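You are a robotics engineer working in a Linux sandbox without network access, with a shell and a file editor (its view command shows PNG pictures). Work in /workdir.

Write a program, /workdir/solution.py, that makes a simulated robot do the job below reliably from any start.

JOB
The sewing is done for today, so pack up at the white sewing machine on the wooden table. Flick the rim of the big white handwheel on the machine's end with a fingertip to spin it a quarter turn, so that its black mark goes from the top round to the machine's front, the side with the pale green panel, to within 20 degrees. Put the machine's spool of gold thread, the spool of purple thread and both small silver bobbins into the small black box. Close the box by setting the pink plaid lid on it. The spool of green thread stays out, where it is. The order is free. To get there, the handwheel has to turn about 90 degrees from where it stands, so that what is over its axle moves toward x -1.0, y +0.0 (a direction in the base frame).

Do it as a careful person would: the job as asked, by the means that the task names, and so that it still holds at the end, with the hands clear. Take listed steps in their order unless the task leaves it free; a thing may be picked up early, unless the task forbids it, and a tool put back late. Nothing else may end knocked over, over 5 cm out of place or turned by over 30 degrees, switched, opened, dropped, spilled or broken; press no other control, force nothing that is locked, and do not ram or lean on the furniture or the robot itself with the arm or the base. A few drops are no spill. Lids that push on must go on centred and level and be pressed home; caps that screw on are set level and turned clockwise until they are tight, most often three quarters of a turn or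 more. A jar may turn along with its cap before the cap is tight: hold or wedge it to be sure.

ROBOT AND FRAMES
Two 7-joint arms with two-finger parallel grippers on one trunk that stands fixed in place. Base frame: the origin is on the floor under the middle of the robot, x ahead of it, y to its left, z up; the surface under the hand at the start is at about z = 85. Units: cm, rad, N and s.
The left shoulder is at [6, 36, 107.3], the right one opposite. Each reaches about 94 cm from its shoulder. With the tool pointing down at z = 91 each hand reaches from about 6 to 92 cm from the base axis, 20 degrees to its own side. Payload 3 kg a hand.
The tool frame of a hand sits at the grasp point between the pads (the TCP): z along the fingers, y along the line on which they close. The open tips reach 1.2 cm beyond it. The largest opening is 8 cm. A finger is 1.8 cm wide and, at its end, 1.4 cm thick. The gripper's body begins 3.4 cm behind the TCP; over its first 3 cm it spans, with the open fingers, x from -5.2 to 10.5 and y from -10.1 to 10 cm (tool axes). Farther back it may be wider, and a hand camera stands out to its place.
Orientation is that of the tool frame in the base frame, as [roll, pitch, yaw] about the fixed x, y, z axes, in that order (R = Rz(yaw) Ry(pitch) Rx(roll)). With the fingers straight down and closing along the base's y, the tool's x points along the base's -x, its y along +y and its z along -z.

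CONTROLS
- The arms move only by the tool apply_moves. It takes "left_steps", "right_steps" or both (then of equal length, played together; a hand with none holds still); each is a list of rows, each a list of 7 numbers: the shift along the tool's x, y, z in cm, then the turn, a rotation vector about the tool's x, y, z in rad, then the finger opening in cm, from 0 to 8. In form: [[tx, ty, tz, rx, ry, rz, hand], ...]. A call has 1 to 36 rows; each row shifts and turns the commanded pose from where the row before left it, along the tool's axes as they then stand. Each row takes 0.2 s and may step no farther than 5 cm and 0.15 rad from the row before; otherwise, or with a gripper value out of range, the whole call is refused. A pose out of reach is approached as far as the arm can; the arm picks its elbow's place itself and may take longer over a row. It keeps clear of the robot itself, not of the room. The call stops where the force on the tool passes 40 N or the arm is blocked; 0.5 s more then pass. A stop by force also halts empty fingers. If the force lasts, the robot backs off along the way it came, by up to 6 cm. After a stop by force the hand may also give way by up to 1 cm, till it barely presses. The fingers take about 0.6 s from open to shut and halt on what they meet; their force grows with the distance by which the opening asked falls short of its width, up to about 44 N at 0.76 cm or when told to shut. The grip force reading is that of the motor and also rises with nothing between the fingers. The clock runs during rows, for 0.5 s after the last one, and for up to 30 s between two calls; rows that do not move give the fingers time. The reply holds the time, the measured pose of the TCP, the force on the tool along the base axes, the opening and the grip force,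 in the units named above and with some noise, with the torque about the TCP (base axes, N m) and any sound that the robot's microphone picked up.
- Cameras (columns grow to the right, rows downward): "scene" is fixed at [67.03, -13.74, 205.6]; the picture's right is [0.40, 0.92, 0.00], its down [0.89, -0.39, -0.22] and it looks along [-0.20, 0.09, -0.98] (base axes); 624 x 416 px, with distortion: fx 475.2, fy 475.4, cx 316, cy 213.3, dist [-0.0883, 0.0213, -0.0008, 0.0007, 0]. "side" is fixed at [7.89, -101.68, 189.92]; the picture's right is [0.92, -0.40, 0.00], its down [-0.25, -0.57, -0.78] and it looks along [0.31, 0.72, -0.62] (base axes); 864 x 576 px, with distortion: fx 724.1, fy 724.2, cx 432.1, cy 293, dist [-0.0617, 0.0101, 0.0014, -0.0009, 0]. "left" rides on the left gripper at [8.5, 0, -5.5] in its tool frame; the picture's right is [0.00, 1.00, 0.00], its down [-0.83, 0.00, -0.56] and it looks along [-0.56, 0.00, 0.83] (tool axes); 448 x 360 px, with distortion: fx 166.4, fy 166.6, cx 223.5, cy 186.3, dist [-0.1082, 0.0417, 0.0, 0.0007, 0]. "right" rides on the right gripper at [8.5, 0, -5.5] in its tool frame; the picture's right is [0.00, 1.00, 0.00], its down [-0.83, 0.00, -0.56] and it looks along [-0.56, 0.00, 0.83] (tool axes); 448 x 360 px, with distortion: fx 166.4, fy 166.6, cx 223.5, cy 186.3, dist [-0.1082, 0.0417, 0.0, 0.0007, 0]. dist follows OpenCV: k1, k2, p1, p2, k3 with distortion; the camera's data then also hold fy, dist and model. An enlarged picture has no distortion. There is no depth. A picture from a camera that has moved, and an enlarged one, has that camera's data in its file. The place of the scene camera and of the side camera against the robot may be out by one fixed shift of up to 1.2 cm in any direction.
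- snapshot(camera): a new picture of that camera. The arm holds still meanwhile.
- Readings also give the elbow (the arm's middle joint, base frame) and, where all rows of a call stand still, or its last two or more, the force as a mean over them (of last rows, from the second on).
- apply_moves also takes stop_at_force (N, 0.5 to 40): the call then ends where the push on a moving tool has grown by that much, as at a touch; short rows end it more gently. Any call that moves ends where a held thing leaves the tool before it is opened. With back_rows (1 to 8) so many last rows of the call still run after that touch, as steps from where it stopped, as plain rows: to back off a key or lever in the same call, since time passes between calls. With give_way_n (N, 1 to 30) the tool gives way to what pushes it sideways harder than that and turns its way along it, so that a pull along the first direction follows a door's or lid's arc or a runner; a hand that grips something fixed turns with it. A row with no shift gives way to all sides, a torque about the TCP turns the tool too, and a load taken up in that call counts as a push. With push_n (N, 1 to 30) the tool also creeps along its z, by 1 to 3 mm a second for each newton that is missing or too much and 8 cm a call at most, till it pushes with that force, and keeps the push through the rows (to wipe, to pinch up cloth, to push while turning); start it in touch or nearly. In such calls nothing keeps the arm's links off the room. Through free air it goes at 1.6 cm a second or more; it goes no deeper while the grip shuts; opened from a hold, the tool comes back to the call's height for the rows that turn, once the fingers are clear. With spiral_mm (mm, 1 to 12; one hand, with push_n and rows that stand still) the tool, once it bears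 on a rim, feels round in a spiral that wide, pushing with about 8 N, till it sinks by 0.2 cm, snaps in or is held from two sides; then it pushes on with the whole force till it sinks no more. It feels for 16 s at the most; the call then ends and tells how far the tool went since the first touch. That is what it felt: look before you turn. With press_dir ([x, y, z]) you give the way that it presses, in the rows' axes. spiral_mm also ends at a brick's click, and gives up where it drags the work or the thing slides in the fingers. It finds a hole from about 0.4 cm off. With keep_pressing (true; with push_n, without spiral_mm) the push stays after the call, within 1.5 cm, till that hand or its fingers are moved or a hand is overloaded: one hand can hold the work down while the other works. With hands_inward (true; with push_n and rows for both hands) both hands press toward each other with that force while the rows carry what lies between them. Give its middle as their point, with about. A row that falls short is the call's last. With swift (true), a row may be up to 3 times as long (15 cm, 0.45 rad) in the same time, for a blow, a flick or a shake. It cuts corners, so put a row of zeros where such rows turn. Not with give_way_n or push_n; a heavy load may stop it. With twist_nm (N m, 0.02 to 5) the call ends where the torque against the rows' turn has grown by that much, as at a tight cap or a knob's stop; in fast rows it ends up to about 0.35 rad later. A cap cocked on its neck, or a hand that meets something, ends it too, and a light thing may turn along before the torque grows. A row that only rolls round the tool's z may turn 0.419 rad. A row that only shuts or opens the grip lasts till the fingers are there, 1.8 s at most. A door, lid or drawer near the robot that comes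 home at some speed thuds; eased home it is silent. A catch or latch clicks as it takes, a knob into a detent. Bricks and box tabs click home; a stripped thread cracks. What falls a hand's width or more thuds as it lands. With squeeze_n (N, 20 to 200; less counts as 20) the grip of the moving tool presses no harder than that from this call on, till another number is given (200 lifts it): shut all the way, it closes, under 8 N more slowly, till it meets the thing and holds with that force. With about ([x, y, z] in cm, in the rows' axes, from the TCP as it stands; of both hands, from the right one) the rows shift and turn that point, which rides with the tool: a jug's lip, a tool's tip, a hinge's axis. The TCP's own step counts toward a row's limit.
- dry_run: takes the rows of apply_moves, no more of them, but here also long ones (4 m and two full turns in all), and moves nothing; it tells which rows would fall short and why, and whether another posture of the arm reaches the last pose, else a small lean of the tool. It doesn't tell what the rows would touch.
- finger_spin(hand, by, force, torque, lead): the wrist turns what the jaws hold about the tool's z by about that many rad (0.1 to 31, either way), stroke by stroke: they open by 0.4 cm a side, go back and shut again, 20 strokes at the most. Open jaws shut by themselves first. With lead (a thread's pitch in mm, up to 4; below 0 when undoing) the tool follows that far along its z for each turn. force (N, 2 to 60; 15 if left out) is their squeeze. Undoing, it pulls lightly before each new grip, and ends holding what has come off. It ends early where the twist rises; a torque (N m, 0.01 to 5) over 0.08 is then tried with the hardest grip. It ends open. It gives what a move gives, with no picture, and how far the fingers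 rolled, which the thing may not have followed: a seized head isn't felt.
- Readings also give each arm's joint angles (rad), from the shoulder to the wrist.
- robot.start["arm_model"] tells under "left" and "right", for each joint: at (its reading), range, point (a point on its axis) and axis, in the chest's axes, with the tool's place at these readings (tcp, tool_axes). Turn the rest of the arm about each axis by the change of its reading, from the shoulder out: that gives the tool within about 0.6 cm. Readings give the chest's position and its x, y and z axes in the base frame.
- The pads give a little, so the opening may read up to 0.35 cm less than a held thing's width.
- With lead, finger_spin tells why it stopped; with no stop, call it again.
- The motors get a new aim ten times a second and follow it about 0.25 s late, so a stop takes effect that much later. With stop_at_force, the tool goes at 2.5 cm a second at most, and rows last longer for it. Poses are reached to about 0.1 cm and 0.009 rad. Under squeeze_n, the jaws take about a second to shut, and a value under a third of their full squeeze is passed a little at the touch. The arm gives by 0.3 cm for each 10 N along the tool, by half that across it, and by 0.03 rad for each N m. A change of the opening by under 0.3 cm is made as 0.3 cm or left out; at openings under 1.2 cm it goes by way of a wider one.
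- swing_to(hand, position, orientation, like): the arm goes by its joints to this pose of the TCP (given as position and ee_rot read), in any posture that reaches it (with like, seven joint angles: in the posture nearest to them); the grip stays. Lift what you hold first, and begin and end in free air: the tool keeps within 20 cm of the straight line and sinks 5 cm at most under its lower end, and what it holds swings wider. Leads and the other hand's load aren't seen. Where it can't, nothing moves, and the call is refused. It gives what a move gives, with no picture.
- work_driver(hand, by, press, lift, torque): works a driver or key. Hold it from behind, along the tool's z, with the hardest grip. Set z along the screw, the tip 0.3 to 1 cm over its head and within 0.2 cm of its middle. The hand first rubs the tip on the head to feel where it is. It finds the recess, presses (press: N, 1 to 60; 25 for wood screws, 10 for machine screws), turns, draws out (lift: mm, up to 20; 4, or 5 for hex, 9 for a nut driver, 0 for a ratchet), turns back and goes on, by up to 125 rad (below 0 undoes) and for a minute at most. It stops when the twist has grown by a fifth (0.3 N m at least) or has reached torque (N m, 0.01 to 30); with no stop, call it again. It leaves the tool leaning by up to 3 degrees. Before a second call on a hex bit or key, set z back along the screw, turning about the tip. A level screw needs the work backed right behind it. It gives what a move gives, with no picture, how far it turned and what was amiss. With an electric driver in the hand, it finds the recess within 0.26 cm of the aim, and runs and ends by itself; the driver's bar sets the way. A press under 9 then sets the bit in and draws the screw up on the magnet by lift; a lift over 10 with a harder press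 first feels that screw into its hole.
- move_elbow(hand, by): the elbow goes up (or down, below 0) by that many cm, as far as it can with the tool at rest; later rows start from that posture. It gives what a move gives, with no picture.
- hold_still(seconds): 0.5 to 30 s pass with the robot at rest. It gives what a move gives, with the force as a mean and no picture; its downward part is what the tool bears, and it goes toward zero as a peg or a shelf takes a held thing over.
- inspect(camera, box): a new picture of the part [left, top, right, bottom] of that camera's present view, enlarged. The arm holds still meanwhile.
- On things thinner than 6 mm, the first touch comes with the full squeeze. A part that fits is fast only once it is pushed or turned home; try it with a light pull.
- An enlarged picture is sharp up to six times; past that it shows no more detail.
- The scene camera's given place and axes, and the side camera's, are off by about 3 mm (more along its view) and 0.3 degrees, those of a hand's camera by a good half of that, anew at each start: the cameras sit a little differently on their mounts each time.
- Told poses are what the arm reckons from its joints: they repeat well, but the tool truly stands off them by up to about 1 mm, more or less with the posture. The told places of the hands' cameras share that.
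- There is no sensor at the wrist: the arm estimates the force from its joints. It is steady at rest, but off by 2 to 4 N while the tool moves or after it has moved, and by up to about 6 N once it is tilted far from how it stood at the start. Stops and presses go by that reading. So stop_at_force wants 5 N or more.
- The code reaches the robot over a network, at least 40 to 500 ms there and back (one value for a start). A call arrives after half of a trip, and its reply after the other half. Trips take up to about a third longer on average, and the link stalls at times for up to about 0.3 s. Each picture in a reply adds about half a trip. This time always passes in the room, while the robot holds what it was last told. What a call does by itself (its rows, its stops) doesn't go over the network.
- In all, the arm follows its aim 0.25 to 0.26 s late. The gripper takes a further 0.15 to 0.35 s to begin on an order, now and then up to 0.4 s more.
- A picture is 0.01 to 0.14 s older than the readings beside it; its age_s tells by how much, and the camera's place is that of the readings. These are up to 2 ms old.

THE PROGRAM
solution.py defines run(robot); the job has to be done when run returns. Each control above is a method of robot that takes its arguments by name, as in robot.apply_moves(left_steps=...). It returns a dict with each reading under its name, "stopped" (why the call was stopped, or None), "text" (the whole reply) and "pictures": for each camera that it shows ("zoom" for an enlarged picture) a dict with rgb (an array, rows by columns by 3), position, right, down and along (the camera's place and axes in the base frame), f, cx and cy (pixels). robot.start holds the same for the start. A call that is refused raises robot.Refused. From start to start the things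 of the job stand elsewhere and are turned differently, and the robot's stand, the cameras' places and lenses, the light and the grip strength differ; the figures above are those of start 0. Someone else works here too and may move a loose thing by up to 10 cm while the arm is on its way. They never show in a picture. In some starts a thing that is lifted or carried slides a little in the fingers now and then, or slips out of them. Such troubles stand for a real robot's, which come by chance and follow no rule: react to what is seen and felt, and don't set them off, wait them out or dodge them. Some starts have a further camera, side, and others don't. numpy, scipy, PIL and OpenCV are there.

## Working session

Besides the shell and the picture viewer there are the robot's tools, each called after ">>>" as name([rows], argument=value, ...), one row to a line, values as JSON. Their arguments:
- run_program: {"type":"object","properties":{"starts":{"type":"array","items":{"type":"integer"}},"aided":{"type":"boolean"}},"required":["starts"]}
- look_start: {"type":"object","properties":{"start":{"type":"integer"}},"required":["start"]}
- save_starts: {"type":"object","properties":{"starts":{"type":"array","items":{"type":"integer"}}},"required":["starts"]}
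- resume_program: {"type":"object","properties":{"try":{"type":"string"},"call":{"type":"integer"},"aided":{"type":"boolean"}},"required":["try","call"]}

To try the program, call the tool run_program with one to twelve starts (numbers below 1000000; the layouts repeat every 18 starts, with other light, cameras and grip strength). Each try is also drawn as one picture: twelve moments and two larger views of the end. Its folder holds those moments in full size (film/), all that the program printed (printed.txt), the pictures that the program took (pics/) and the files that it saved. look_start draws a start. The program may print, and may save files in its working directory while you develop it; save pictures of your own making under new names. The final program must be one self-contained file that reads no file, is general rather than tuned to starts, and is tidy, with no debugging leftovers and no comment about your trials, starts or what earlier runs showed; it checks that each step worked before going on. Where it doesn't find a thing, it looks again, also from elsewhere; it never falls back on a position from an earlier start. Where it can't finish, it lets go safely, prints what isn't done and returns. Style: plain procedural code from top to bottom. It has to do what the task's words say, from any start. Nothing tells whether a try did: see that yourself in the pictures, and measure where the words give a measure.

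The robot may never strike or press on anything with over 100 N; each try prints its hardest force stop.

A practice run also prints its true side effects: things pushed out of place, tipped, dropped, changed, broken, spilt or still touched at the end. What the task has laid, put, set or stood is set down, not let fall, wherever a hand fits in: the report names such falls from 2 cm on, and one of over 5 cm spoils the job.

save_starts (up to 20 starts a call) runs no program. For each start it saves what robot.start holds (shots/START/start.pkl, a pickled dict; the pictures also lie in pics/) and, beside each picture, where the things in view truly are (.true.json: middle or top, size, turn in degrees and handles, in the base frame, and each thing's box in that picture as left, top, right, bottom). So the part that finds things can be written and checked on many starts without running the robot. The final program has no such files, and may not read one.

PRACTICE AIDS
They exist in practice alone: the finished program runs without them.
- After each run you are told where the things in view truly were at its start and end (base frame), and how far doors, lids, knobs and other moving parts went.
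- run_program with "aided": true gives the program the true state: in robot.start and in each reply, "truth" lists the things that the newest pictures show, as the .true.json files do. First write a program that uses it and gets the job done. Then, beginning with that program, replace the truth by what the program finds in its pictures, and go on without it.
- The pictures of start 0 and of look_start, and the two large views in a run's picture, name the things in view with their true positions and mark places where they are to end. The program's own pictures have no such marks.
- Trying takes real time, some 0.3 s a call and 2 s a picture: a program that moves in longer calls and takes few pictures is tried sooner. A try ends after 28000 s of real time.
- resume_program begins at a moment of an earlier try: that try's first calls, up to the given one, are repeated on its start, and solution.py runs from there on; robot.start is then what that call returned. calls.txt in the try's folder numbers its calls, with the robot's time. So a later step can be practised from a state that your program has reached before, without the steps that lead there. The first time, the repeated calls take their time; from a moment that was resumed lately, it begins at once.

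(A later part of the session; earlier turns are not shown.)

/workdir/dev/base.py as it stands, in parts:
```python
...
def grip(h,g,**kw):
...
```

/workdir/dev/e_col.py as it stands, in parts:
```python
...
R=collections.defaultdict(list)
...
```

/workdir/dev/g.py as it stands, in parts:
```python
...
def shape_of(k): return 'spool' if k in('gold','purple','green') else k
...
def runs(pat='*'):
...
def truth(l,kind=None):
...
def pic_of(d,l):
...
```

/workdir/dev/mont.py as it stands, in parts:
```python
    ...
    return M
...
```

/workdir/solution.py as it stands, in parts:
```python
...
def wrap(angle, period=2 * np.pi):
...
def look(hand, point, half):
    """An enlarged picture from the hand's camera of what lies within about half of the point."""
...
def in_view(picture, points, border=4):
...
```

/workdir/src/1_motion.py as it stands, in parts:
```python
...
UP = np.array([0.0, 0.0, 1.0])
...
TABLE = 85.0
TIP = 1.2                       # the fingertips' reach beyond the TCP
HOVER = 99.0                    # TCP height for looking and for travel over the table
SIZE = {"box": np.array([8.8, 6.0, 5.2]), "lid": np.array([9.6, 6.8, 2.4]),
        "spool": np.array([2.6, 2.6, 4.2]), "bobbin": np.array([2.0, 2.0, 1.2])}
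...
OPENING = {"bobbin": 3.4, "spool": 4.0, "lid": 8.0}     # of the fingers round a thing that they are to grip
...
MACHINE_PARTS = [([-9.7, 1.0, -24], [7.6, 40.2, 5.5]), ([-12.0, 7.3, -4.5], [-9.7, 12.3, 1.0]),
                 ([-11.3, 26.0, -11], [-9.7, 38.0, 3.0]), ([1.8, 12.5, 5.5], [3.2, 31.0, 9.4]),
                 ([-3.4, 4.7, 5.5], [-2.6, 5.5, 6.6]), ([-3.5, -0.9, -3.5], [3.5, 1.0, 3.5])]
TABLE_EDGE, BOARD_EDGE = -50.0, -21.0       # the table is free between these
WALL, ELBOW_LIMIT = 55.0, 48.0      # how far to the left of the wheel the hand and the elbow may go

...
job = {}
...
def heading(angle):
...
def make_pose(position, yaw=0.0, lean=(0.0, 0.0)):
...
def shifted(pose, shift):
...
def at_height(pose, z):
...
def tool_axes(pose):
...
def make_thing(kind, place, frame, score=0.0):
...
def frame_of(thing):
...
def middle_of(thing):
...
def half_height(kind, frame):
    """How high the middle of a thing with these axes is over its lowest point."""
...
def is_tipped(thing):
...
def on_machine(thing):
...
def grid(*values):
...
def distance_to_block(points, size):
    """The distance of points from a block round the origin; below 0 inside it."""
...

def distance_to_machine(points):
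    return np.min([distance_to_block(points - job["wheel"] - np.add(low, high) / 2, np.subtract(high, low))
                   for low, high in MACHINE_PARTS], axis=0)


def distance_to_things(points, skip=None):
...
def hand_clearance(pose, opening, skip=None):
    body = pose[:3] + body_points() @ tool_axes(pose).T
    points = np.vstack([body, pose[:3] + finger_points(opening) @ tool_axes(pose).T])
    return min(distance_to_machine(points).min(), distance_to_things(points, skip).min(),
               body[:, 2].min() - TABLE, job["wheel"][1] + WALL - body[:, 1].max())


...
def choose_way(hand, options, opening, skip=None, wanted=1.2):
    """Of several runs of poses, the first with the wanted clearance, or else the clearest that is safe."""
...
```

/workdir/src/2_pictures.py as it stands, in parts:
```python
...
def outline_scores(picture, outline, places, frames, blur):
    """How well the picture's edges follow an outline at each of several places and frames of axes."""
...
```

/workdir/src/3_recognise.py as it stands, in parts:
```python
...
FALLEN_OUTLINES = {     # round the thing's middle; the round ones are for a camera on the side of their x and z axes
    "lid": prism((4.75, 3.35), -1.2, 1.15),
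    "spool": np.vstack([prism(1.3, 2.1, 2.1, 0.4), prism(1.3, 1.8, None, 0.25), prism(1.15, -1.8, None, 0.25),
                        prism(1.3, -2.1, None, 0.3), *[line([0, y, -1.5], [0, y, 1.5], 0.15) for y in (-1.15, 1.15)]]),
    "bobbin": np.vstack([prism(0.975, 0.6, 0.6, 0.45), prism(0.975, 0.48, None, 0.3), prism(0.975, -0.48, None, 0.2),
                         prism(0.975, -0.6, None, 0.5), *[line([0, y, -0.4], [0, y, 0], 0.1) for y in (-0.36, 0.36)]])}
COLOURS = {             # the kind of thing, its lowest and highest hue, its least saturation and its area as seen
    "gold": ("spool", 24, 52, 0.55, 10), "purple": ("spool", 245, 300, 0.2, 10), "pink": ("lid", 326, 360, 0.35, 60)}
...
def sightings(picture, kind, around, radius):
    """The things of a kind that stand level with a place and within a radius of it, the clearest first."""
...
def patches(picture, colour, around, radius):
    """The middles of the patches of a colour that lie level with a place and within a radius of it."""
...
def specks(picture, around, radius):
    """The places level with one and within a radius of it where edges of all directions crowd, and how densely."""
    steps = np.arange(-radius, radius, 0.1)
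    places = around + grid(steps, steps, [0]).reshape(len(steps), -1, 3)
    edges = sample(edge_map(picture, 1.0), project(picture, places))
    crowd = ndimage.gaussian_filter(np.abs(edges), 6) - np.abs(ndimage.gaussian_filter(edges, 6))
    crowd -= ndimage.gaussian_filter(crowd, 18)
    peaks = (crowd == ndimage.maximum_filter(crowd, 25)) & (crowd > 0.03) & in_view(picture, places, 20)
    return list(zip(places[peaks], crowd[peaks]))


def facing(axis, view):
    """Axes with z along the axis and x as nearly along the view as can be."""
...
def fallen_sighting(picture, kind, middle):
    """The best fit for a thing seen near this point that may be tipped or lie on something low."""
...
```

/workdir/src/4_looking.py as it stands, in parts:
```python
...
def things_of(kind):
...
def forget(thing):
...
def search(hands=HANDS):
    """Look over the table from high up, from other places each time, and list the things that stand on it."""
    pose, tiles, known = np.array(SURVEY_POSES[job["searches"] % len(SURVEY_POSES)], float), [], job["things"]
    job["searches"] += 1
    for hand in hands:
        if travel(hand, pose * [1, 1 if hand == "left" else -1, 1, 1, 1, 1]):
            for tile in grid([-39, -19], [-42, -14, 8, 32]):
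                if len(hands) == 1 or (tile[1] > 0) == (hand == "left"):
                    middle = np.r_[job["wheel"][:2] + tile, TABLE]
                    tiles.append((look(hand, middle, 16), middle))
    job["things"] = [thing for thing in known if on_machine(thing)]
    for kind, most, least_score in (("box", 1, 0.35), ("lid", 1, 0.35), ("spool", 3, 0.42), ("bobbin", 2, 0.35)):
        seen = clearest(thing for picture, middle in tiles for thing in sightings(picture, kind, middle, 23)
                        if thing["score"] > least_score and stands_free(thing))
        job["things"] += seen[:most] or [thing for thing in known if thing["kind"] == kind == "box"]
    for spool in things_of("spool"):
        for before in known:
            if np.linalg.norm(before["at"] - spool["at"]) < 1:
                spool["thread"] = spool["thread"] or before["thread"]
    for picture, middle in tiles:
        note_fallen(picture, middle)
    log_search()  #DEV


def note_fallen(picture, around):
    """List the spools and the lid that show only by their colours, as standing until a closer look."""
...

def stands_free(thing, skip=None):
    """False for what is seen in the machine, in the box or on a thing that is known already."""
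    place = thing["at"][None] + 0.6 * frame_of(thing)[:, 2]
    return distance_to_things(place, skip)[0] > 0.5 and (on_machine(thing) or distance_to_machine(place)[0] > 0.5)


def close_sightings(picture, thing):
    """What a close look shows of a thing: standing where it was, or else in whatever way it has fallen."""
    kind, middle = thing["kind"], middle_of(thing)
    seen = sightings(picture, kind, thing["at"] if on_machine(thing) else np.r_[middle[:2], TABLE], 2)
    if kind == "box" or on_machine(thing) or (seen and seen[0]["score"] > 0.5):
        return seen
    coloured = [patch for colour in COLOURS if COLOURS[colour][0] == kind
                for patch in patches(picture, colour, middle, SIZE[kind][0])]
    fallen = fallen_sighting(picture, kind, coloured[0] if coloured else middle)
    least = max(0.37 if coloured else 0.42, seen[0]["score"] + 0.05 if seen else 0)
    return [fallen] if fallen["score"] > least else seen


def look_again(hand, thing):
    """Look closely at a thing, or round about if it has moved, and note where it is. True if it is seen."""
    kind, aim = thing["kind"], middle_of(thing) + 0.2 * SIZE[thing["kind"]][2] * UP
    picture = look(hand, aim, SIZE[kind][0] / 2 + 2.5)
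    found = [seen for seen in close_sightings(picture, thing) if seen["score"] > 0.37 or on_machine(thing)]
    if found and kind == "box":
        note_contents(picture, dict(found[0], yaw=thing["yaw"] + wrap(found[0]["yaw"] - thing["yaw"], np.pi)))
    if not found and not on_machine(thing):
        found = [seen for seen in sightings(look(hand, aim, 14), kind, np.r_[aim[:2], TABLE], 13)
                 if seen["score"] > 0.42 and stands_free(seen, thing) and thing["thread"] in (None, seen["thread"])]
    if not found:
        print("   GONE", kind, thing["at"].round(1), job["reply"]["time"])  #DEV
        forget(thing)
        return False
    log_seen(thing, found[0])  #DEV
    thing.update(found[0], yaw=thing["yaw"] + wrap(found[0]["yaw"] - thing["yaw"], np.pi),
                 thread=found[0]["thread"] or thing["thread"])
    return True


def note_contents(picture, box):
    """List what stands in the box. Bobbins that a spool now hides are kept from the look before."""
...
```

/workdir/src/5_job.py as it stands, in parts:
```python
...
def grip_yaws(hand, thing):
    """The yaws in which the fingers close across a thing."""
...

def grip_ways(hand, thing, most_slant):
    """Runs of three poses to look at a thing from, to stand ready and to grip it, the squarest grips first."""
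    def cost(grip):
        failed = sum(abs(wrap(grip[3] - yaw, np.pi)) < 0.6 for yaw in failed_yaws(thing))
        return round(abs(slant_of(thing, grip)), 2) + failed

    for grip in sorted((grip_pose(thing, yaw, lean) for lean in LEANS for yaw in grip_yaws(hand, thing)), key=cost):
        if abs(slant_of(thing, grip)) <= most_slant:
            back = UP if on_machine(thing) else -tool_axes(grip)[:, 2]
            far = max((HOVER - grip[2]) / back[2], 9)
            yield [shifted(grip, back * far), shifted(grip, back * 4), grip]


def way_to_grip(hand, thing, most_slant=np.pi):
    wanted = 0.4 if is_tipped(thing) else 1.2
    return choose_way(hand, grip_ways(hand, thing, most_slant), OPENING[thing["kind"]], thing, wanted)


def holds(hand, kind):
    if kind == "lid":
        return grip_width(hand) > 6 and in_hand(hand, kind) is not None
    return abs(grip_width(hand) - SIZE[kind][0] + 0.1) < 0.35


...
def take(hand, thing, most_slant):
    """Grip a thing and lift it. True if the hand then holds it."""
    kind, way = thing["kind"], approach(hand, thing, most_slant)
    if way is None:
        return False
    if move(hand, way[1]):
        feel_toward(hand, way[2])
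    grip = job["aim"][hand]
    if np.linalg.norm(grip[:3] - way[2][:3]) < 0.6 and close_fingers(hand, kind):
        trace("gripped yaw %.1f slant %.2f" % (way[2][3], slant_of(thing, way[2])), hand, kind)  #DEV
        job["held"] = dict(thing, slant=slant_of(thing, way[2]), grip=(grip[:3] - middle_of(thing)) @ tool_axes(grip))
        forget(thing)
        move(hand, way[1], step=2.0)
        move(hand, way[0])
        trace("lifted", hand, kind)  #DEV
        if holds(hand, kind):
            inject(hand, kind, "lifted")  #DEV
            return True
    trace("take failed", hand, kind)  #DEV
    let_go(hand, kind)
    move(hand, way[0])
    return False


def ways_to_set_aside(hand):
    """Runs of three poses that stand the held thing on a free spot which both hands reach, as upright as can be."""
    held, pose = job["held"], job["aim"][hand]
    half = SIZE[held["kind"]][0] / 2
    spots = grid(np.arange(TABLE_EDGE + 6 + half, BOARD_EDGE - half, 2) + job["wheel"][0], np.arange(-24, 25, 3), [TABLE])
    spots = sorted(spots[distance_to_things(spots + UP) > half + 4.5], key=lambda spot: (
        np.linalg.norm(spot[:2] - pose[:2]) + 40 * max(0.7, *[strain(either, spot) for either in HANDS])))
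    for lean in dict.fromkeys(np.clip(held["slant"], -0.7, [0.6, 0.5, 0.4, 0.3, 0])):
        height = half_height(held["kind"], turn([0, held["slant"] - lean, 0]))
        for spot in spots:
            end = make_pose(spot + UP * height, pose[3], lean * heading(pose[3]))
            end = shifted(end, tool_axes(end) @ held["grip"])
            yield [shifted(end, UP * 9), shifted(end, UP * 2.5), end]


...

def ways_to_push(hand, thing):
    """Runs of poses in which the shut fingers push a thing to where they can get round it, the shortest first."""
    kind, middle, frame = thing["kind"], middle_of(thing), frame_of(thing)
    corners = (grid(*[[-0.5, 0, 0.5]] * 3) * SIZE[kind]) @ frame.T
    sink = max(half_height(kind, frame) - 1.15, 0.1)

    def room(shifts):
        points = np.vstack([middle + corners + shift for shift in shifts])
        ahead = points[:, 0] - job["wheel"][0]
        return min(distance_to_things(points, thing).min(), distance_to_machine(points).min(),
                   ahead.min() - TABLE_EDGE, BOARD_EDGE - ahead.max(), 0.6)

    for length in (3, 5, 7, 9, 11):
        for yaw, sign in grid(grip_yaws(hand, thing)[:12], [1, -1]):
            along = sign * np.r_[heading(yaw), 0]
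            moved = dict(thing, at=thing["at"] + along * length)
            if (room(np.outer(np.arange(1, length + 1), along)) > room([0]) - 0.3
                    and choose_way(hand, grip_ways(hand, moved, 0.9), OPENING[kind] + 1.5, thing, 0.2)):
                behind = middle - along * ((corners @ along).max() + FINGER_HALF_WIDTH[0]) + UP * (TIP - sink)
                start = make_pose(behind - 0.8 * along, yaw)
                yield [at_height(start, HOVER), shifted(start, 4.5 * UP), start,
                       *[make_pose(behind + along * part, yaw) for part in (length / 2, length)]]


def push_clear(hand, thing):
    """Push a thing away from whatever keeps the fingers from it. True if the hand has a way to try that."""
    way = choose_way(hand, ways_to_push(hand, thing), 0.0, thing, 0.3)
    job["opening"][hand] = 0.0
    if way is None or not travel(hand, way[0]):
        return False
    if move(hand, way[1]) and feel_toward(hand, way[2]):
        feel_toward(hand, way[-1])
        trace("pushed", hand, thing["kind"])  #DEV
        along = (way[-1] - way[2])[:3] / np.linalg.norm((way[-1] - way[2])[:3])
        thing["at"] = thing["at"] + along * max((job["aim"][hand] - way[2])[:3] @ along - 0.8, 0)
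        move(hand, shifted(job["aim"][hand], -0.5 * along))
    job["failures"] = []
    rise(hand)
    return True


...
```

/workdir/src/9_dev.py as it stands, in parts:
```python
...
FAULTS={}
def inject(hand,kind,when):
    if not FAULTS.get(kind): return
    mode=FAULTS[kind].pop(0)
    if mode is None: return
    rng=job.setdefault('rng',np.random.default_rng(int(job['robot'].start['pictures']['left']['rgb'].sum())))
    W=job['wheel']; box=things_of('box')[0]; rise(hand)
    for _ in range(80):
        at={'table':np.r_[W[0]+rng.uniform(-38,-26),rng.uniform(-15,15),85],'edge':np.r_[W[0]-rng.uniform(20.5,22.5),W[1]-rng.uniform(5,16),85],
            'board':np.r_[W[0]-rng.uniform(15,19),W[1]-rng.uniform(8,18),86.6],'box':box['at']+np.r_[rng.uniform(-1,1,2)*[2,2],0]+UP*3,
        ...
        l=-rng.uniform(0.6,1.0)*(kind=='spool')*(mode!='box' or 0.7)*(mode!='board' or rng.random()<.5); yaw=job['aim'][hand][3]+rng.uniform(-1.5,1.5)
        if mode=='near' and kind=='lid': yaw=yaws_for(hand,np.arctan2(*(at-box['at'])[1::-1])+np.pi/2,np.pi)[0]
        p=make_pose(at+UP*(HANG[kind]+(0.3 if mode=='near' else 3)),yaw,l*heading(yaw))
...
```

```bash
cd /workdir && python - <<'E'
p='src/1_motion.py'; s=open(p).read()
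s=s.replace("TABLE_EDGE, BOARD_EDGE = -50.0, -21.0       # the table is free between these\n",
"""BOARD = ([-21.0, -35.0, -30], [13.0, -2.9, -23.0])      # the pressing board, with a margin off its top
TABLE_EDGE = -50.0
""")
s=s.replace('''def distance_to_machine(points):
    return np.min([distance_to_block(points - job["wheel"] - np.add(low, high) / 2, np.subtract(high, low))
                   for low, high in MACHINE_PARTS], axis=0)
''','''def distance_to_parts(points, parts=MACHINE_PARTS):
    return np.min([distance_to_block(points - job["wheel"] - np.add(low, high) / 2, np.subtract(high, low))
                   for low, high in parts], axis=0)
''')
s=s.replace("min(distance_to_machine(points).min(), distance_to_things(points, skip).min(),","min(distance_to_parts(points, MACHINE_PARTS + [BOARD]).min(), distance_to_things(points, skip).min(),")
s=s.replace("distance_to_machine","distance_to_parts").replace("distance_to_parts","distance_to_machine")
open(p,'w').write(s)

p='src/3_recognise.py'; s=open(p).read()
s=s.replace('''    peaks = (crowd == ndimage.maximum_filter(crowd, 25)) & (crowd > 0.03) & in_view(picture, places, 20)
    return list(zip(places[peaks], crowd[peaks]))''','''    peaks = (crowd == ndimage.maximum_filter(crowd, 25)) & (crowd > 0.07) & in_view(picture, places, 12)
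    return list(zip(crowd[peaks], places[peaks]))''')
s=s.replace("where edges of all directions crowd, and how densely.","where edges of all directions crowd, with that crowding.").replace('"""The places level with one and within a radius of it where edges','"""The spots level with a place and within a radius of it where edges')
open(p,'w').write(s)

p='src/4_looking.py'; s=open(p).read()
s=s.replace('''        note_fallen(picture, middle)
''','''        note_fallen(picture, middle)
    note_specks([(*speck, picture) for picture, middle in tiles for speck in specks(picture, middle + UP, 23)])
''')
s=s.replace('''def stands_free(''','''def note_specks(seen):
    """List the clearest specks that the first search did not show as bobbins, which may stand on their rims."""
    background = job.setdefault("background", np.array([[0, 0, 0]] + [place for _, place, _ in seen]))
    for crowding, place, picture in sorted(seen, key=lambda speck: -speck[0]):
        sight = picture["position"] - place
        sight = place + np.outer(np.arange(7), sight / sight[2])
        if (crowding > 0.16 and len(things_of("bobbin")) < 2 and TABLE_EDGE < place[0] - job["wheel"][0] < -11
                and np.linalg.norm(background - place, axis=1).min() > 1.3
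                and min(distance_to_things(sight).min(), distance_to_machine(sight).min()) > 0.6):
            job["things"].append(make_thing("bobbin", place - UP, np.eye(3)))


def stands_free(''')
a=s.index('def close_sightings'); b=s.index('    if found and kind == "box":')
s=s[:a]+'''def close_sightings(picture, thing):
    """What a close look shows of a thing: standing where it was, or else in whatever way it has fallen."""
    kind, middle = thing["kind"], middle_of(thing)
    if on_machine(thing):
        return sightings(picture, kind, thing["at"], 2)
    seen = sightings(picture, kind, np.r_[middle[:2], TABLE], 2)
    if kind != "box" and not (seen and seen[0]["score"] > 0.5):
        coloured = [patch for colour in COLOURS if COLOURS[colour][0] == kind
                    for patch in patches(picture, colour, middle, SIZE[kind][0])]
        fallen = fallen_sighting(picture, kind, coloured[0] if coloured else middle)
        same = seen and is_tipped(fallen) and np.linalg.norm(middle_of(fallen) - middle_of(seen[0])) < 1
        if not seen or fallen["score"] > seen[0]["score"] + (-0.05 if same else 0.05):
            seen = [fallen]
    return [other for other in seen if other["score"] > 0.37
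            or (other["score"] > 0.27 and kind == "bobbin" and np.linalg.norm(middle_of(other) - middle) < 1.3)]


def look_again(hand, thing):
    """Look closely at a thing, or round about if it has moved, and note where it is. True if it is seen."""
    kind, aim = thing["kind"], middle_of(thing) + 0.2 * SIZE[thing["kind"]][2] * UP
    picture = look(hand, aim, SIZE[kind][0] / 2 + 2.5)
    found = close_sightings(picture, thing)
'''+s[b:]
open(p,'w').write(s)

p='src/5_job.py'; s=open(p).read()
s=s.replace('''def grip_ways(hand, thing, most_slant):''','''def grip_ways(hand, thing, most_slant, offset=0.0):''')
s=s.replace('''            back = UP if on_machine(thing) else -tool_axes(grip)[:, 2]
''','''            grip = shifted(grip, np.r_[offset * heading(grip[3]), 0])
            back = UP if on_machine(thing) else -tool_axes(grip)[:, 2]
''')
a=s.index('def way_to_grip'); b=s.index('def holds')
s=s[:a]+'''def way_to_grip(hand, thing, most_slant=np.pi):
    """The best run of poses to grip a thing, by its middle unless there is no room for that, or None."""
    wanted = 0.4 if is_tipped(thing) else 1.2
    ways = (choose_way(hand, grip_ways(hand, thing, most_slant, offset), OPENING[thing["kind"]], thing, wanted)
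            for offset in (0, 0.55, -0.55))
    return next(filter(None, ways), None)


'''+s[b:]
a=s.index('def ways_to_push'); b=s.index('def push_clear')
s=s[:a]+'''def ways_to_push(hand, thing):
    """Runs of poses in which the shut fingers push a thing to where they can get round it, the shortest first."""
    kind, middle, frame = thing["kind"], middle_of(thing), frame_of(thing)
    corners = (grid(*[[-0.5, 0, 0.5]] * 3) * SIZE[kind]) @ frame.T
    height = half_height(kind, frame)

    def room(shifts):
        points = np.vstack([middle + corners + shift for shift in shifts])
        return min(distance_to_things(points, thing).min(), distance_to_machine(points, MACHINE_PARTS + [BOARD]).min(),
                   points[:, 0].min() - job["wheel"][0] - TABLE_EDGE, 0.6)

    for length, side, yaw in grid([3, 5, 7, 9, 11], [0, 2, 1, 3], grip_yaws(hand, thing)[:6]):
        along = np.r_[heading(yaw + side * np.pi / 2), 0]
        moved = dict(thing, at=thing["at"] + along * length)
        if (room(np.outer(np.arange(1, length + 1), along)) > min(room([0]), 0.6) - 0.3
                and choose_way(hand, grip_ways(hand, moved, 0.9), OPENING[kind] + 1.5, thing, 0.2)):
            for tips in (min(height - 0.1, 1.15), min(2 * height - 0.4, 1.9)):
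                behind = middle - along * ((corners @ along).max() + 1.2) + UP * (tips - height + TIP)
                start = make_pose(behind - 0.8 * along, yaw)
                yield [at_height(start, HOVER), shifted(start, 4.5 * UP), start,
                       *[make_pose(behind + along * part, yaw) for part in (length / 2, length)]]


'''+s[b:]
s=s.replace("BOARD_EDGE - half","BOARD[0][0] - half")
s=s.replace("min(room([0]), 0.6) - 0.3","room([0]) - 0.3")
open(p,'w').write(s)
E
./build.sh; grep -n "machine(points, \|def distance_to_machine" solution.py; timeout 550 python dev/e_fall.py '02[39]_start1*' all bobbin | tail
```

```text
1541 solution.py
241:def distance_to_machine(points, parts=MACHINE_PARTS):
255:    return min(distance_to_machine(points, MACHINE_PARTS + [BOARD]).min(), distance_to_things(points, skip).min(),
1149:        return min(distance_to_things(points, thing).min(), distance_to_machine(points, MACHINE_PARTS + [BOARD]).min(),
MISS 029_start111 29 bobbin 90
MISS 029_start111 30 bobbin 90
MISS 029_start111 33 bobbin 90
MISS 029_start111 34 bobbin 90
MISS 029_start111 35 bobbin 90
MISS 029_start111 36 bobbin 90
MISS 029_start111 37 bobbin 90
MISS 029_start111 41 bobbin 90
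('bobbin', np.False_) 55 median [0.06 0.   0.5  0.17] max [0.16 0.   0.71 2.49] min [0.   0.   0.39 0.09]
('bobbin', True) 34 median [0.07 0.   0.41 1.77] max [0.22 4.18 0.54 2.3 ] min [0.01 0.   0.37 1.51]
```

```bash
cd /workdir && cat > dev/t14.py <<'E'
exec(open('/workdir/dev/g.py').read())
rng=np.random.default_rng(0); R=collections.defaultdict(list); o=FALLEN_OUTLINES['bobbin']
def parts(pic,f):
    m=middle_of(f); view=pic['position']-m; ax=frame_of(f)[:,2]; fr=facing(ax*np.sign(ax@view),view)
    best=None
    for k in (1,):
        a,b=[outline_scores(pic,p,m[None],fr[None],0.05)[0]/w for p,w in((o[:128],0.6),(o[128:256],0.35))]
    return a,b
for pat in sys.argv[1:]:
  for d in runs(pat):
    for i,l in enumerate(d['log']):
        if l['tag'] not in('look_again_','look_again') or i%2: continue
        T=[t for t in truth(l) if np.linalg.norm(t['centre']-l['point'])<2.5 and t['centre'][2]<100]
        if not T: continue
        t=T[0]; pic=pic_of(d,l)
        if t['kind']=='bobbin' and 20<t['tilt']<160:
            f=fallen_sighting(pic,'bobbin',np.r_[t['centre'][:2],85.6]); R['true'].append([f['score'],*parts(pic,f)])
        for _ in range(30):
            g=np.r_[t['centre'][:2]+heading(rng.uniform(0,6.3))*(SIZE[shape_of(t['kind'])][0]/2+2.2),85.6]
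            if in_view(pic,g,50): break
        else: continue
        f=fallen_sighting(pic,'bobbin',g)
        if np.linalg.norm(middle_of(f)-g)<1.3: R['false'].append([f['score'],*parts(pic,f)])
for k,v in R.items():
    v=np.array(v); print(k,len(v),'score',np.sort(v[:,0]),'min part',np.sort(v[:,1:].min(1)),sep='\n')
E
(timeout 570 python dev/t14.py 029_start106 029_start111 > /tmp/a.txt &  timeout 570 python dev/t14.py 023_start1 026_start10[0-2] > /tmp/b.txt; wait); cat /tmp/a.txt /tmp/b.txt
```

```text
true
23
score
[0.28 0.31 0.33 0.34 0.37 0.37 0.37 0.37 0.39 0.39 0.4  0.4  0.4  0.41 0.41 0.44 0.45 0.46 0.46 0.46 0.48 0.5  0.53]
min part
[0.24 0.25 0.25 0.26 0.28 0.28 0.28 0.28 0.29 0.3  0.3  0.3  0.31 0.32 0.33 0.34 0.34 0.37 0.38 0.38 0.38 0.38 0.39]
false
8
score
[0.04 0.06 0.09 0.1  0.11 0.15 0.2  0.26]
min part
[0.01 0.02 0.03 0.05 0.06 0.07 0.08 0.11]
false
28
score
[0.05 0.07 0.08 0.12 0.13 0.13 0.15 0.16 0.17 0.18 0.19 0.19 0.19 0.21 0.23 0.24 0.29 0.33 0.36 0.36 0.36 0.36 0.37 0.38 0.38 0.38 0.38 0.39]
min part
[-0.05 -0.03 -0.02 -0.01 -0.01  0.    0.    0.01  0.01  0.02  0.02  0.02  0.02  0.02  0.03  0.03  0.03  0.03  0.03  0.04  0.04  0.04  0.05  0.05  0.08  0.09  0.19  0.23]
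true
7
score
[0.28 0.29 0.29 0.29 0.3  0.39 0.41]
min part
[0.14 0.15 0.16 0.16 0.2  0.43 0.44]
```

```bash
cd /workdir && python - <<'E'
p='src/4_looking.py'; s=open(p).read()
a=s.index('def close_sightings'); b=s.index('    if not found:\n        print("   GONE"')
s=s[:a]+'''def close_sightings(picture, thing):
    """What a close look shows of a thing: standing where it was, or else in whatever way it has fallen."""
    kind, middle = thing["kind"], middle_of(thing)
    if on_machine(thing):
        return sightings(picture, kind, thing["at"], 2)
    seen = sightings(picture, kind, np.r_[middle[:2], TABLE], 2)
    guesses = [patch for colour in COLOURS if COLOURS[colour][0] == kind
               for patch in patches(picture, colour, middle, SIZE[kind][0])]
    guesses += [middle] if kind == "bobbin" or is_tipped(thing) else []
    if guesses and not (seen and seen[0]["score"] > 0.5):
        fallen = fallen_sighting(picture, kind, guesses[0])
        same = seen and is_tipped(fallen) and np.linalg.norm(middle_of(fallen) - middle_of(seen[0])) < 1
        if not seen or fallen["score"] > seen[0]["score"] + (-0.05 if same else 0.05):
            seen = [fallen]
    return [other for other in seen if other["score"] > 0.37
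            or (other["score"] > 0.27 and kind == "bobbin" and np.linalg.norm(middle_of(other) - middle) < 1.5)]


def look_again(hand, thing):
    """Look closely at a thing, or round about if it has moved, and note where it is. True if it is seen."""
    kind, aim = thing["kind"], middle_of(thing) + 0.2 * SIZE[thing["kind"]][2] * UP
    picture = look(hand, aim, SIZE[kind][0] / 2 + 2.5)
    found = close_sightings(picture, thing)
    if found and kind == "box":
        note_contents(picture, dict(found[0], yaw=thing["yaw"] + wrap(found[0]["yaw"] - thing["yaw"], np.pi)))
    if not on_machine(thing) and (not found or (is_tipped(found[0]) and not is_tipped(thing))):
        found = [seen for seen in sightings(look(hand, aim, 14), kind, np.r_[aim[:2], TABLE], 13)
                 if seen["score"] > 0.42 and stands_free(seen, thing) and thing["thread"] in (None, seen["thread"])
                 and not (found and np.linalg.norm(middle_of(seen) - middle_of(found[0])) < 2.5)] + found
'''+s[b:]
open(p,'w').write(s)
p='src/5_job.py'; s=open(p).read()
s=s.replace('''    grip = job["aim"][hand]
    if np.linalg.norm(grip[:3] - way[2][:3]) < 0.6 and close_fingers''','''    grip = job["aim"][hand]
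    forget(thing)
    if np.linalg.norm(grip[:3] - way[2][:3]) < 0.6 and close_fingers''')
s=s.replace('''@ tool_axes(grip))
        forget(thing)
''','''@ tool_axes(grip))
''')
open(p,'w').write(s)
p='src/9_dev.py'; s=open(p).read()
s=s.replace("""        if mode=='near' and kind=='lid': yaw=""","""        if kind=='bobbin' and mode in('table','edge'): l=-1.0
        if mode=='near' and kind=='lid': yaw=""")
open(p,'w').write(s)
E
./build.sh; cat >> solution.py <<'E'
FAULTS.update(bobbin=['table',None,None,None,'edge'],spool=['edge',None,None,None,'table'],lid=['near'])
spin_wheel=lambda: True
E
```

```text
1544 solution.py
```

>>> run_program(starts=[22,36,39,43], aided=true)

```text
start 22: the program ran to its end; ended at 975 s after 548 calls; force stops 0; side effects: none; picture: runs/030_start22/film.png
truly, at the start (base frame, cm): handwheel middle [69.0, 1.9, 109.0], turned to -0.0 degrees (shut 0.0, open 360.0); bobbin middle [55.5, 8.6, 85.6], turned 166.0 degrees; black pin box middle [23.8, -8.8, 87.6], turned -152.0 degrees; bobbin middle [31.3, 24.9, 85.6], turned 1.0 degrees; gold topstitching thread middle [71.5, 10.0, 116.6], turned -90.0 degrees; thread spool middle [31.7, -19.3, 87.1], turned -65.0 degrees; plaid box lid middle [25.1, 6.0, 86.2], turned -4.0 degrees; stitch dial middle [58.5, 11.7, 107.2], turned to -40.0 degrees (shut -40.0, open 40.0)
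truly, at the end (base frame, cm): handwheel middle [69.0, 1.9, 109.0], turned to -0.0 degrees (shut 0.0, open 360.0); bobbin middle [25.3, -6.1, 86.0], turned 109.0 degrees; black pin box middle [23.2, -8.5, 87.6], turned -152.0 degrees; bobbin middle [26.5, -8.1, 86.0], turned 178.0 degrees; gold topstitching thread middle [21.8, -7.8, 87.5], turned -76.0 degrees; thread spool middle [24.4, -9.3, 87.5], turned -142.0 degrees; plaid box lid middle [23.2, -8.5, 89.6], turned -152.0 degrees; start and stop key middle [61.4, 37.0, 104.0], slid to -0.0 (shut 0.0, open 0.2)
truly, parts that move: handwheel turns from 0 (shut) to 360 (open) degrees: -0 at the start, -0 to -0 on the way, -0 at the end; stitch dial turns from -40 (shut) to 40 (open) degrees: -40 at the start, -40 to -40 on the way, -40 at the end; presser foot lever turns from 0 (shut) to 45 (open) degrees: 0 at the start, 0 to 0 on the way, 0 at the end; start and stop key slides from 0 (shut) to 2 (open) mm: -0 at the start, -0 to -0 on the way, -0 at the end; sewing machine power key slides from 0 (shut) to 2 (open) mm: -0 at the start, -0 to -0 on the way, -0 at the end; iron heat dial turns from 0 (shut) to 270 (open) degrees: 0 at the start, 0 to 0 on the way, 0 at the end
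n gold lean [-1.57 -0.08] [ 43.1 -11.3  86.3] -> [ 43.4 -11.4  86.3] score 0.50 err 0.16 t 551.3 #70
   gripped yaw -3.1 slant 0.87 l spool rel [ 0.8 -0.   1.2] tilt 90 w 2.48 at [ 43.9 -11.4  86.7] t 558.9 
   INJECT spool table [39.  -1.5 92.1] now ([40.4, -1.0, 86.3], 90) #71
   SEARCH t 599.1 #80 box(24,-9|0.54) lid(25,6|0.62) green(35,-30|0.52) gold(41,-1|0.00)
   seen gold lean [-1.48 -0.52] [40.5 -0.9 85. ] -> [38.4 -1.7 86.3] score 0.55 err 0.03 t 625.4 #81
   seen gold lean [1.49 0.51] [38.4 -1.7 86.3] -> [42.3 -0.4 86.3] score 0.55 err 0.13 t 640.2 #82
   seen gold lean [1.49 0.5 ] [42.3 -0.4 86.3] -> [42.3 -0.4 86.3] score 0.52 err 0.13 t 646.2 #83
   gripped yaw -2.8 slant 0.87 l spool rel [ 1.  -0.   1.3] tilt 90 w 2.48 at [38.9 -1.5 86.7] t 654.9 
   set aside l spool rel [0.9 0.  1.2] tilt 15 w 2.48 at [32.4 -3.  88.9] t 665.6 
   spot spool [-1.   1.2  0.  89.6] margin 0.2
   lid width 6.63
   lid width 6.63
   INJECT lid near [31.6 -5.5 89.6] now ([31.6, -5.5, 86.2], 0) #94
   held lid rel [0.44 0.   2.07] tilt 0.60 score 0.39 err 20.77 t 774.6 #96
   wall score 0.33 box err 0.01 t 781.0 #97
   held lid rel [ 0.57 -0.15 -0.33] tilt 0.81 score 0.04 err 11.48 t 781.0 #98
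   held lid rel [-0.1  -0.03  1.16] tilt 0.30 score 0.05 err 21.51 t 788.2 #100
   SEARCH t 811.5 #109 box(23,-9|0.42) lid(32,-5|0.48) green(35,-30|0.63)
   pushed l lid rel [-5.7 -0.1  1.1] tilt 0 w 0.0 at [31.3 -4.4 87.3] t 842.1 
   lifted l lid rel [ 0.   0.1 12.7] tilt 0 w 6.67 at [33.5 -9.6 98.9] t 863.2 
   held lid rel [1.33 0.05 0.53] tilt 0.28 score 0.18 err 11.19 t 864.5 #111
   take failed l lid rel [-0.   0.1 12.7] tilt 0 w 6.67 at [33.5 -9.6 98.9] t 864.5 
   SEARCH t 881.2 #120 box(23,-9|0.52) lid(34,-10|0.48) green(35,-30|0.64)
   held lid rel [ 0.11 -0.    0.66] tilt 0.12 score 0.61 err 0.06 t 930.6 #126
   over l lid rel [0.1 0.  1.8] tilt 7 w 6.79 at [ 22.8 -10.   94.3] t 930.6 
   seat l lid rel [0.  0.  1.9] tilt 0 w 6.7 at [23.2 -8.8 92.5] t 938.6 stopped in row 1 (left hand): the held thing left the tool; 
   held lid rel [ 0.14 -0.    0.74] tilt 0.01 score 0.60 err 0.12 t 939.9 #127
   held lid rel [0.13 0.02 0.87] tilt 0.03 score 0.60 err 0.08 t 944.8 #129
   held lid rel [ 0.14 -0.01  0.83] tilt 0.12 score 0.60 err 0.14 t 949.5 #131
   held lid rel [ 0.03 -0.01  0.87] tilt 0.02 score 0.54 err 0.14 t 960.4 #132
   lid on: z -0.01 tilt 0.004 score 0.61 [0.  0.3]
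All done.
t 975.1 [('s', -0.9, 1.2), ('s', 0.7, -1.2), ('b', 3.0, 1.1), ('b', 3.1, -1.2)]

start 36: the program ran to its end; ended at 1019 s after 573 calls; force stops 0; side effects: pin box lid on the floor; pin box lid was dropped, not set down; picture: runs/030_start36/film.png
truly, at the start (base frame, cm): handwheel middle [79.0, 1.9, 109.0], turned to -0.0 degrees (shut 0.0, open 360.0); bobbin middle [65.6, 31.3, 85.6], turned 40.0 degrees; black pin box middle [35.5, -3.4, 87.6], turned 7.0 degrees; bobbin middle [51.9, 14.0, 85.6], turned 64.0 degrees; gold topstitching thread middle [81.5, 10.0, 116.6], turned -90.0 degrees; thread spool middle [49.5, -40.4, 87.1], turned 118.0 degrees; plaid box lid middle [42.1, 10.9, 86.2], turned 122.0 degrees; stitch dial middle [68.5, 11.7, 107.2], turned to -40.0 degrees (shut -40.0, open 40.0)
truly, at the end (base frame, cm): 
truly, parts that move: handwheel turns from 0 (shut) to 360 (open) degrees: -0 at the start, -0 to -0 on the way, 0 at the end; stitch dial turns from -40 (shut) to 40 (open) degrees: -40 at the start, -40 to -40 on the way, -40 at the end; presser foot lever turns from 0 (shut) to 45 (open) degrees: 0 at the start, 0 to 0 on the way, 0 at the end; iron heat dial turns from 0 (shut) to 270 (open) degrees: 0 at the start, 0 to 0 on the way, 0 at the end
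.4 #72
   seen spool lean [0. 0.] [ 81.6  10.  114.5] -> [ 81.6  10.  114.5] score 0.33 err 0.11 t 541.4 #73
   gripped yaw -3.1 slant -0.55 l spool rel [-0.9  0.1  1.2] tilt 0 w 2.56 at [ 81.6  10.  118.1] t 550.5 
   set aside l spool rel [-0.8 -0.   1.3] tilt 0 w 2.56 at [56.4  9.1 88.6] t 561.3 
   MOVE FAILED left 583.7 [4.8 4.8 0. ] [ 44.3  -2.8 103.   -2.3   0.    0. ] elbow [13.91, 30.29, 138.5] : the held thing left the tool; the commanded pose i
   TRAVEL FAILED left [ 36.6 -10.3 103.   -1.4   0.    0. ] False
   SEARCH t 615.6 #87 box(36,-4|0.55) lid(42,11|0.49) gold(47,2|0.68) green(45,-30|0.67) purple(42,-6|0.00)
   seen purple lean [0.92 1.28] [41.7 -6.4 85. ] -> [43.1 -4.3 86.3] score 0.44 err 0.09 t 639.6 #88
   no way to reach spool [43.12174428 -4.28461144 86.3       ]
   down l spool rel [-0.1 -0.   2.2] tilt 0 w 2.45 at [35.8 -2.4 89.7] t 675.2 stopped in row 13 (left hand): the force on the tool changed
   SEARCH t 696.5 #104 box(36,-3|0.54) lid(42,11|0.43) green(45,-30|0.65) purple(44,-8|0.00)
   seen purple lean [0.88 1.3 ] [44.  -7.6 85. ] -> [45.2 -5.6 86.3] score 0.61 err 0.04 t 722.9 #105
   seen purple lean [0.88 1.3 ] [45.2 -5.6 86.3] -> [45.2 -5.7 86.3] score 0.52 err 0.04 t 734.0 #106
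   seen purple lean [-0.88 -1.3 ] [45.2 -5.7 86.3] -> [42.8 -9.1 86.3] score 0.63 err 0.04 t 739.6 #107
   pushed l spool rel [ 3.  -0.3  1. ] tilt 90 w 0.0 at [43.9 -7.6 87.3] t 759.7 
   untwist left 1.023 -> 0.175 765.4 
   seen purple lean [0.87 1.31] [44.5 -6.6 86.3] -> [46.5 -3.2 86.3] score 0.52 err 0.08 t 775.3 #108
   seen purple lean [-0.87 -1.31] [46.5 -3.2 86.3] -> [44.2 -6.7 86.3] score 0.59 err 0.10 t 780.6 #109
   gripped yaw 1.0 slant 0.87 l spool rel [ 1.  -0.   1.4] tilt 90 w 2.49 at [46.2 -3.6 86.7] t 788.0 
   INJECT spool table [46.3 -3.4 92.1] now ([46.4, -0.3, 87.1], 0) #110
   untwist left -1.283 -> -1.543 813.0 
   untwist left -2.485 -> -0.003 825.1 
   SEARCH t 829.8 #119 box(36,-4|0.55) lid(42,11|0.50) purple(47,-0|0.70) green(45,-30|0.67)
   INJECT lid near [27.1 -7.6 89.6] now [] #129
   held lid rel [1.57 0.11 0.7 ] tilt 0.13 score 0.07 err 0.00 t 926.7 #131
   held lid rel [0.64 0.26 0.62] tilt 0.27 score 0.04 err 0.00 t 930.8 #133
   SEARCH t 946.0 #142 box(36,-3|0.58) green(45,-30|0.68)
   SEARCH t 972.8 #150 box(36,-3|0.56) green(45,-30|0.66)
   SEARCH t 999.7 #158 box(36,-3|0.56) green(45,-30|0.68)
Not done: the lid onto the box.
t 1019.4 [('s', 0.5, 1.3), ('s', -1.0, -1.2), ('b', 3.0, -1.6), ('b', 2.9, 1.3)]

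start 39: the program ran to its end; ended at 2501 s after 1115 calls; force stops 0; side effects: none; picture: runs/030_start39/film.png
truly, at the start (base frame, cm): handwheel middle [69.0, -3.1, 109.0], turned to -0.0 degrees (shut 0.0, open 360.0); bobbin middle [51.9, 2.5, 85.6], turned 18.0 degrees; black pin box middle [36.0, -6.3, 87.6], turned 115.0 degrees; bobbin middle [45.0, -2.4, 85.6], turned 76.0 degrees; gold topstitching thread middle [71.5, 5.0, 116.6], turned -90.0 degrees; thread spool middle [27.4, -8.1, 87.1], turned -52.0 degrees; plaid box lid middle [24.8, 8.1, 86.2], turned 166.0 degrees; stitch dial middle [58.5, 6.7, 107.2], turned to -40.0 degrees (shut -40.0, open 40.0); presser foot lever middle [62.0, 24.9, 103.2], turned to 0.0 degrees (shut 0.0, open 45.0)
truly, at the end (base frame, cm): handwheel middle [69.0, -3.1, 109.0], turned to 0.0 degrees (shut 0.0, open 360.0); bobbin middle [56.9, 11.1, 85.6], turned 27.0 degrees; black pin box middle [35.4, -5.8, 87.6], turned 114.0 degrees; bobbin middle [35.1, -2.7, 86.0], turned 142.0 degrees; gold topstitching thread middle [34.0, -5.8, 87.5], turned -20.0 degrees; thread spool middle [39.9, -1.1, 86.3], turned -165.0 degrees; plaid box lid middle [35.4, -5.7, 89.6], turned -66.0 degrees
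truly, parts that move: handwheel turns from 0 (shut) to 360 (open) degrees: -0 at the start, -0 to -0 on the way, 0 at the end; stitch dial turns from -40 (shut) to 40 (open) degrees: -40 at the start, -40 to -40 on the way, -40 at the end; presser foot lever turns from 0 (shut) to 45 (open) degrees: 0 at the start, 0 to 0 on the way, 0 at the end; start and stop key slides from 0 (shut) to 2 (open) mm: -0 at the start, -0 to -0 on the way, -0 at the end; sewing machine power key slides from 0 (shut) to 2 (open) mm: -0 at the start, -0 to -0 on the way, -0 at the end; iron heat dial turns from 0 (shut) to 270 (open) degrees: 0 at the start, 0 to 0 on the way, 0 at the end
shed l spool rel [-0.3  3.4  1. ] tilt 90 w 0.0 at [41.3 -7.6 87.3] t 2098.9 
   GONE spool [40.7 -4.9 85. ] 2104.6
   SEARCH t 2123.2 #332 box(36,-6|0.57) lid(25,8|0.53) green(35,-35|0.64) bobbin(57,11|0.60) purple(41,-5|0.00)
   GONE spool [41.  -4.7 85. ] 2148.6
   SEARCH t 2167.9 #342 box(36,-6|0.52) lid(25,8|0.48) green(35,-35|0.65) bobbin(57,11|0.58) purple(41,-5|0.00)
   GONE spool [40.9 -4.7 85. ] 2187.2
   SEARCH t 2207.5 #352 box(36,-6|0.55) lid(25,8|0.47) green(35,-35|0.62) bobbin(57,11|0.59) purple(41,-5|0.00) bobbin(41,-2|0.00 ERR 2.1)
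   pushed l spool rel [-0.1  3.6  1.8] tilt 90 w 0.0 at [40.7 -4.6 88.1] t 2238.9 
   seen purple lean [ 0.44 -1.51] [40.  -1.8 85. ] -> [40.4 -3.  86.3] score 0.41 err 0.10 t 2244.2 #353
   no way to reach spool [40.44512045 -3.02581262 86.3       ]
   SEARCH t 2263.6 #362 box(36,-6|0.57) lid(25,8|0.53) green(35,-35|0.63) bobbin(57,11|0.58) purple(40,-1|0.00)
   seen purple lean [ 0.44 -1.51] [39.9 -1.5 85. ] -> [40.5 -3.1 86.3] score 0.42 err 0.05 t 2289.5 #363
   no way to reach spool [40.4797291  -3.06409253 86.3       ]
   SEARCH t 2307.9 #372 box(36,-6|0.50) lid(25,8|0.50) green(35,-35|0.65) bobbin(57,11|0.59) purple(40,-1|0.00)
   seen purple lean [ 0.44 -1.51] [39.9 -1.5 85. ] -> [40.5 -3.  86.3] score 0.40 err 0.16 t 2324.6 #373
   untwist right 0.838 -> 0.159 2332.8 
   INJECT lid near [ 43.9 -10.7  89.6] now ([43.7, -10.9, 87.1], 10) #378
   SEARCH t 2411.9 #387 box(35,-6|0.53) lid(44,-11|0.46) green(35,-35|0.61) bobbin(57,11|0.62) purple(40,-2|0.00) bobbin(40,1|0.00 ERR 1.7)
   pushed l lid rel [-5.7  0.3  1. ] tilt 0 w 0.0 at [44.  -9.9 87.2] t 2442.8 
   seen lid lean [0.08 0.11] [ 41.6 -15.   85. ] -> [ 41.7 -14.9  85.7] score 0.47 err 0.71 t 2452.1 #389
   held lid rel [-0.2   0.01  0.69] tilt 0.03 score 0.59 err 0.12 t 2466.5 #390
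   held lid rel [-0.19 -0.05  0.66] tilt 0.15 score 0.60 err 0.05 t 2472.2 #392
   held lid rel [-0.16 -0.05  0.64] tilt 0.13 score 0.61 err 0.06 t 2476.6 #394
   level l lid rel [-0.5  0.3  2.9] tilt 0 w 6.69 at [35.  -5.9 92.6] t 2484.0 
   seat l lid rel [-0.5  0.2  2.5] tilt 0 w 6.69 at [35.2 -5.8 92.1] t 2485.4 stopped in row 3 (left hand): the force on the tool changed 
   held lid rel [-0.46  0.22  1.29] tilt 0.00 score 0.64 err 0.20 t 2486.7 #395
   lid on: z 0.09 tilt 0.019 score 0.63 [0.1 0.1]
   elbow 0.6 -> 0.6 
   elbow 1.0 -> 1.0 
Not done: both bobbins into the box; the gold and the purple spool into the box.
t 2501.2 [('s', 0.6, 1.3), ('b', 3.0, -1.0)]

start 43: the program ran to its end; ended at 884 s after 498 calls; force stops 0; side effects: none; picture: runs/030_start43/film.png
truly, at the start (base frame, cm): handwheel middle [84.0, 6.9, 109.0], turned to -0.0 degrees (shut 0.0, open 360.0); bobbin middle [54.8, 13.3, 85.6], turned -163.0 degrees; black pin box middle [40.0, -5.6, 87.6], turned -20.0 degrees; bobbin middle [69.5, 34.0, 85.6], turned -39.0 degrees; gold topstitching thread middle [86.5, 15.0, 116.6], turned -90.0 degrees; thread spool middle [52.0, -34.1, 87.1], turned -67.0 degrees; plaid box lid middle [38.8, 11.7, 86.2], turned -116.0 degrees; stitch dial middle [73.5, 16.7, 107.2], turned to -40.0 degrees (shut -40.0, open 40.0)
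truly, at the end (base frame, cm): handwheel middle [84.0, 6.9, 109.0], turned to 0.0 degrees (shut 0.0, open 360.0); bobbin middle [36.7, -5.5, 86.0], turned 25.0 degrees; black pin box middle [40.0, -5.5, 87.6], turned -20.0 degrees; bobbin middle [37.5, -3.4, 86.0], turned -155.0 degrees; gold topstitching thread middle [38.8, -6.4, 87.5], turned -20.0 degrees; thread spool middle [41.3, -4.8, 87.5], turned -11.0 degrees; plaid box lid middle [40.0, -5.4, 89.6], turned -20.0 degrees
truly, parts that move: handwheel turns from 0 (shut) to 360 (open) degrees: -0 at the start, -0 to -0 on the way, 0 at the end; stitch dial turns from -40 (shut) to 40 (open) degrees: -40 at the start, -40 to -40 on the way, -40 at the end; presser foot lever turns from 0 (shut) to 45 (open) degrees: 0 at the start, 0 to 0 on the way, 0 at the end; iron heat dial turns from 0 (shut) to 270 (open) degrees: 0 at the start, 0 to 0 on the way, 0 at the end; sewing machine power key slides from 0 (shut) to 2 (open) mm: -0 at the start, -0 to -0 on the way, -0 at the end
 ERR 1.5)
   seen purple lean [-0.08 -1.57] [48.9 -5.6 85. ] -> [48.9 -8.3 86.3] score 0.62 err 0.04 t 473.3 #66
   pushed r spool rel [-3.  -0.2  1.8] tilt 90 w 0.0 at [48.9 -6.4 88.1] t 493.2 
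   seen purple lean [0.09 1.57] [49.  -5.2 86.3] -> [49.5 -1.2 86.3] score 0.54 err 0.09 t 498.5 #67
   seen purple lean [-0.09 -1.57] [49.5 -1.2 86.3] -> [49.2 -5.4 86.3] score 0.63 err 0.09 t 503.3 #68
   gripped yaw 1.5 slant 0.87 r spool rel [ 1.  -0.   1.3] tilt 90 w 2.47 at [49.5 -1.8 86.7] t 510.4 
   set aside r spool rel [0.9 0.  1.3] tilt 165 w 2.47 at [51.1  9.  89. ] t 520.0 
   INJECT spool table [55.2  7.7 92.1] now ([60.2, 4.2, 86.3], 90) #71
   SEARCH t 583.6 #81 box(40,-6|0.61) lid(39,12|0.52) green(50,-25|0.68) purple(60,4|0.00)
   seen purple lean [-1.28  0.91] [60.4  3.7 85. ] -> [58.4  5.4 86.3] score 0.62 err 0.04 t 609.8 #82
   seen purple lean [-1.28  0.91] [58.4  5.4 86.3] -> [58.4  5.5 86.3] score 0.59 err 0.11 t 619.4 #83
   seen purple lean [ 1.27 -0.92] [58.4  5.5 86.3] -> [61.8  3.  86.3] score 0.40 err 0.06 t 624.7 #84
   seen purple lean [-1.28  0.91] [61.8  3.  86.3] -> [58.6  5.4 86.3] score 0.61 err 0.07 t 638.2 #85
   seen purple lean [-1.28  0.91] [58.6  5.4 86.3] -> [58.6  5.3 86.3] score 0.51 err 0.16 t 643.8 #86
   gripped yaw -3.8 slant 0.87 l spool rel [0.8 0.  1. ] tilt 90 w 2.47 at [59.1  4.9 86.6] t 651.8 
   TRAVEL FAILED left [51.1 12.  97.9 -3.8 -0.5  0.3] True
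   SWING left [50.7 11.  99.  -3.8  0.6 -0.4] True
   set aside l spool rel [ 0.8 -0.   1.1] tilt 165 w 2.47 at [51.  12.  88.9] t 679.0 
   seen purple lean [0. 0.] [51.1 12.  85. ] -> [52.  11.3 85. ] score 0.65 err 0.11 t 684.9 #87
   MOVE FAILED right 746.6 [ 2.3 18.7 -0. ] [ 35.9 -12.  101.    2.6   0.    0. ] elbow [11.69, -28.81, 138.61] ): the held thing left the tool; the commanded pose 
   TRAVEL FAILED right [ 35.9 -12.  101.    2.6   0.    0. ] False
   INJECT lid near [ 35.9 -12.   89.6] now ([35.9, -11.9, 86.2], 0) #97
   held lid rel [-2.61  0.58  0.78] tilt 0.47 score 0.44 err 18.33 t 769.4 #99
   held lid rel [ 1.17 -0.01  0.74] tilt 0.43 score 0.06 err 11.53 t 773.9 #101
   held lid rel [ 0.56 -0.21 -0.47] tilt 0.10 score 0.03 err 18.50 t 779.3 #103
   SEARCH t 799.8 #112 box(40,-5|0.49) lid(36,-12|0.48) green(50,-25|0.69)
   pushed l lid rel [-5.7 -0.1  1.1] tilt 0 w 0.0 at [ 36.9 -12.5  87.3] t 831.3 
   lid on: z 0.04 tilt 0.015 score 0.68 [-0.3 -0.1]
All done.
t 884.4 [('s', -1.0, -1.1), ('s', 0.7, 1.3), ('b', 3.0, 1.0), ('b', 3.0, -1.2)]
```

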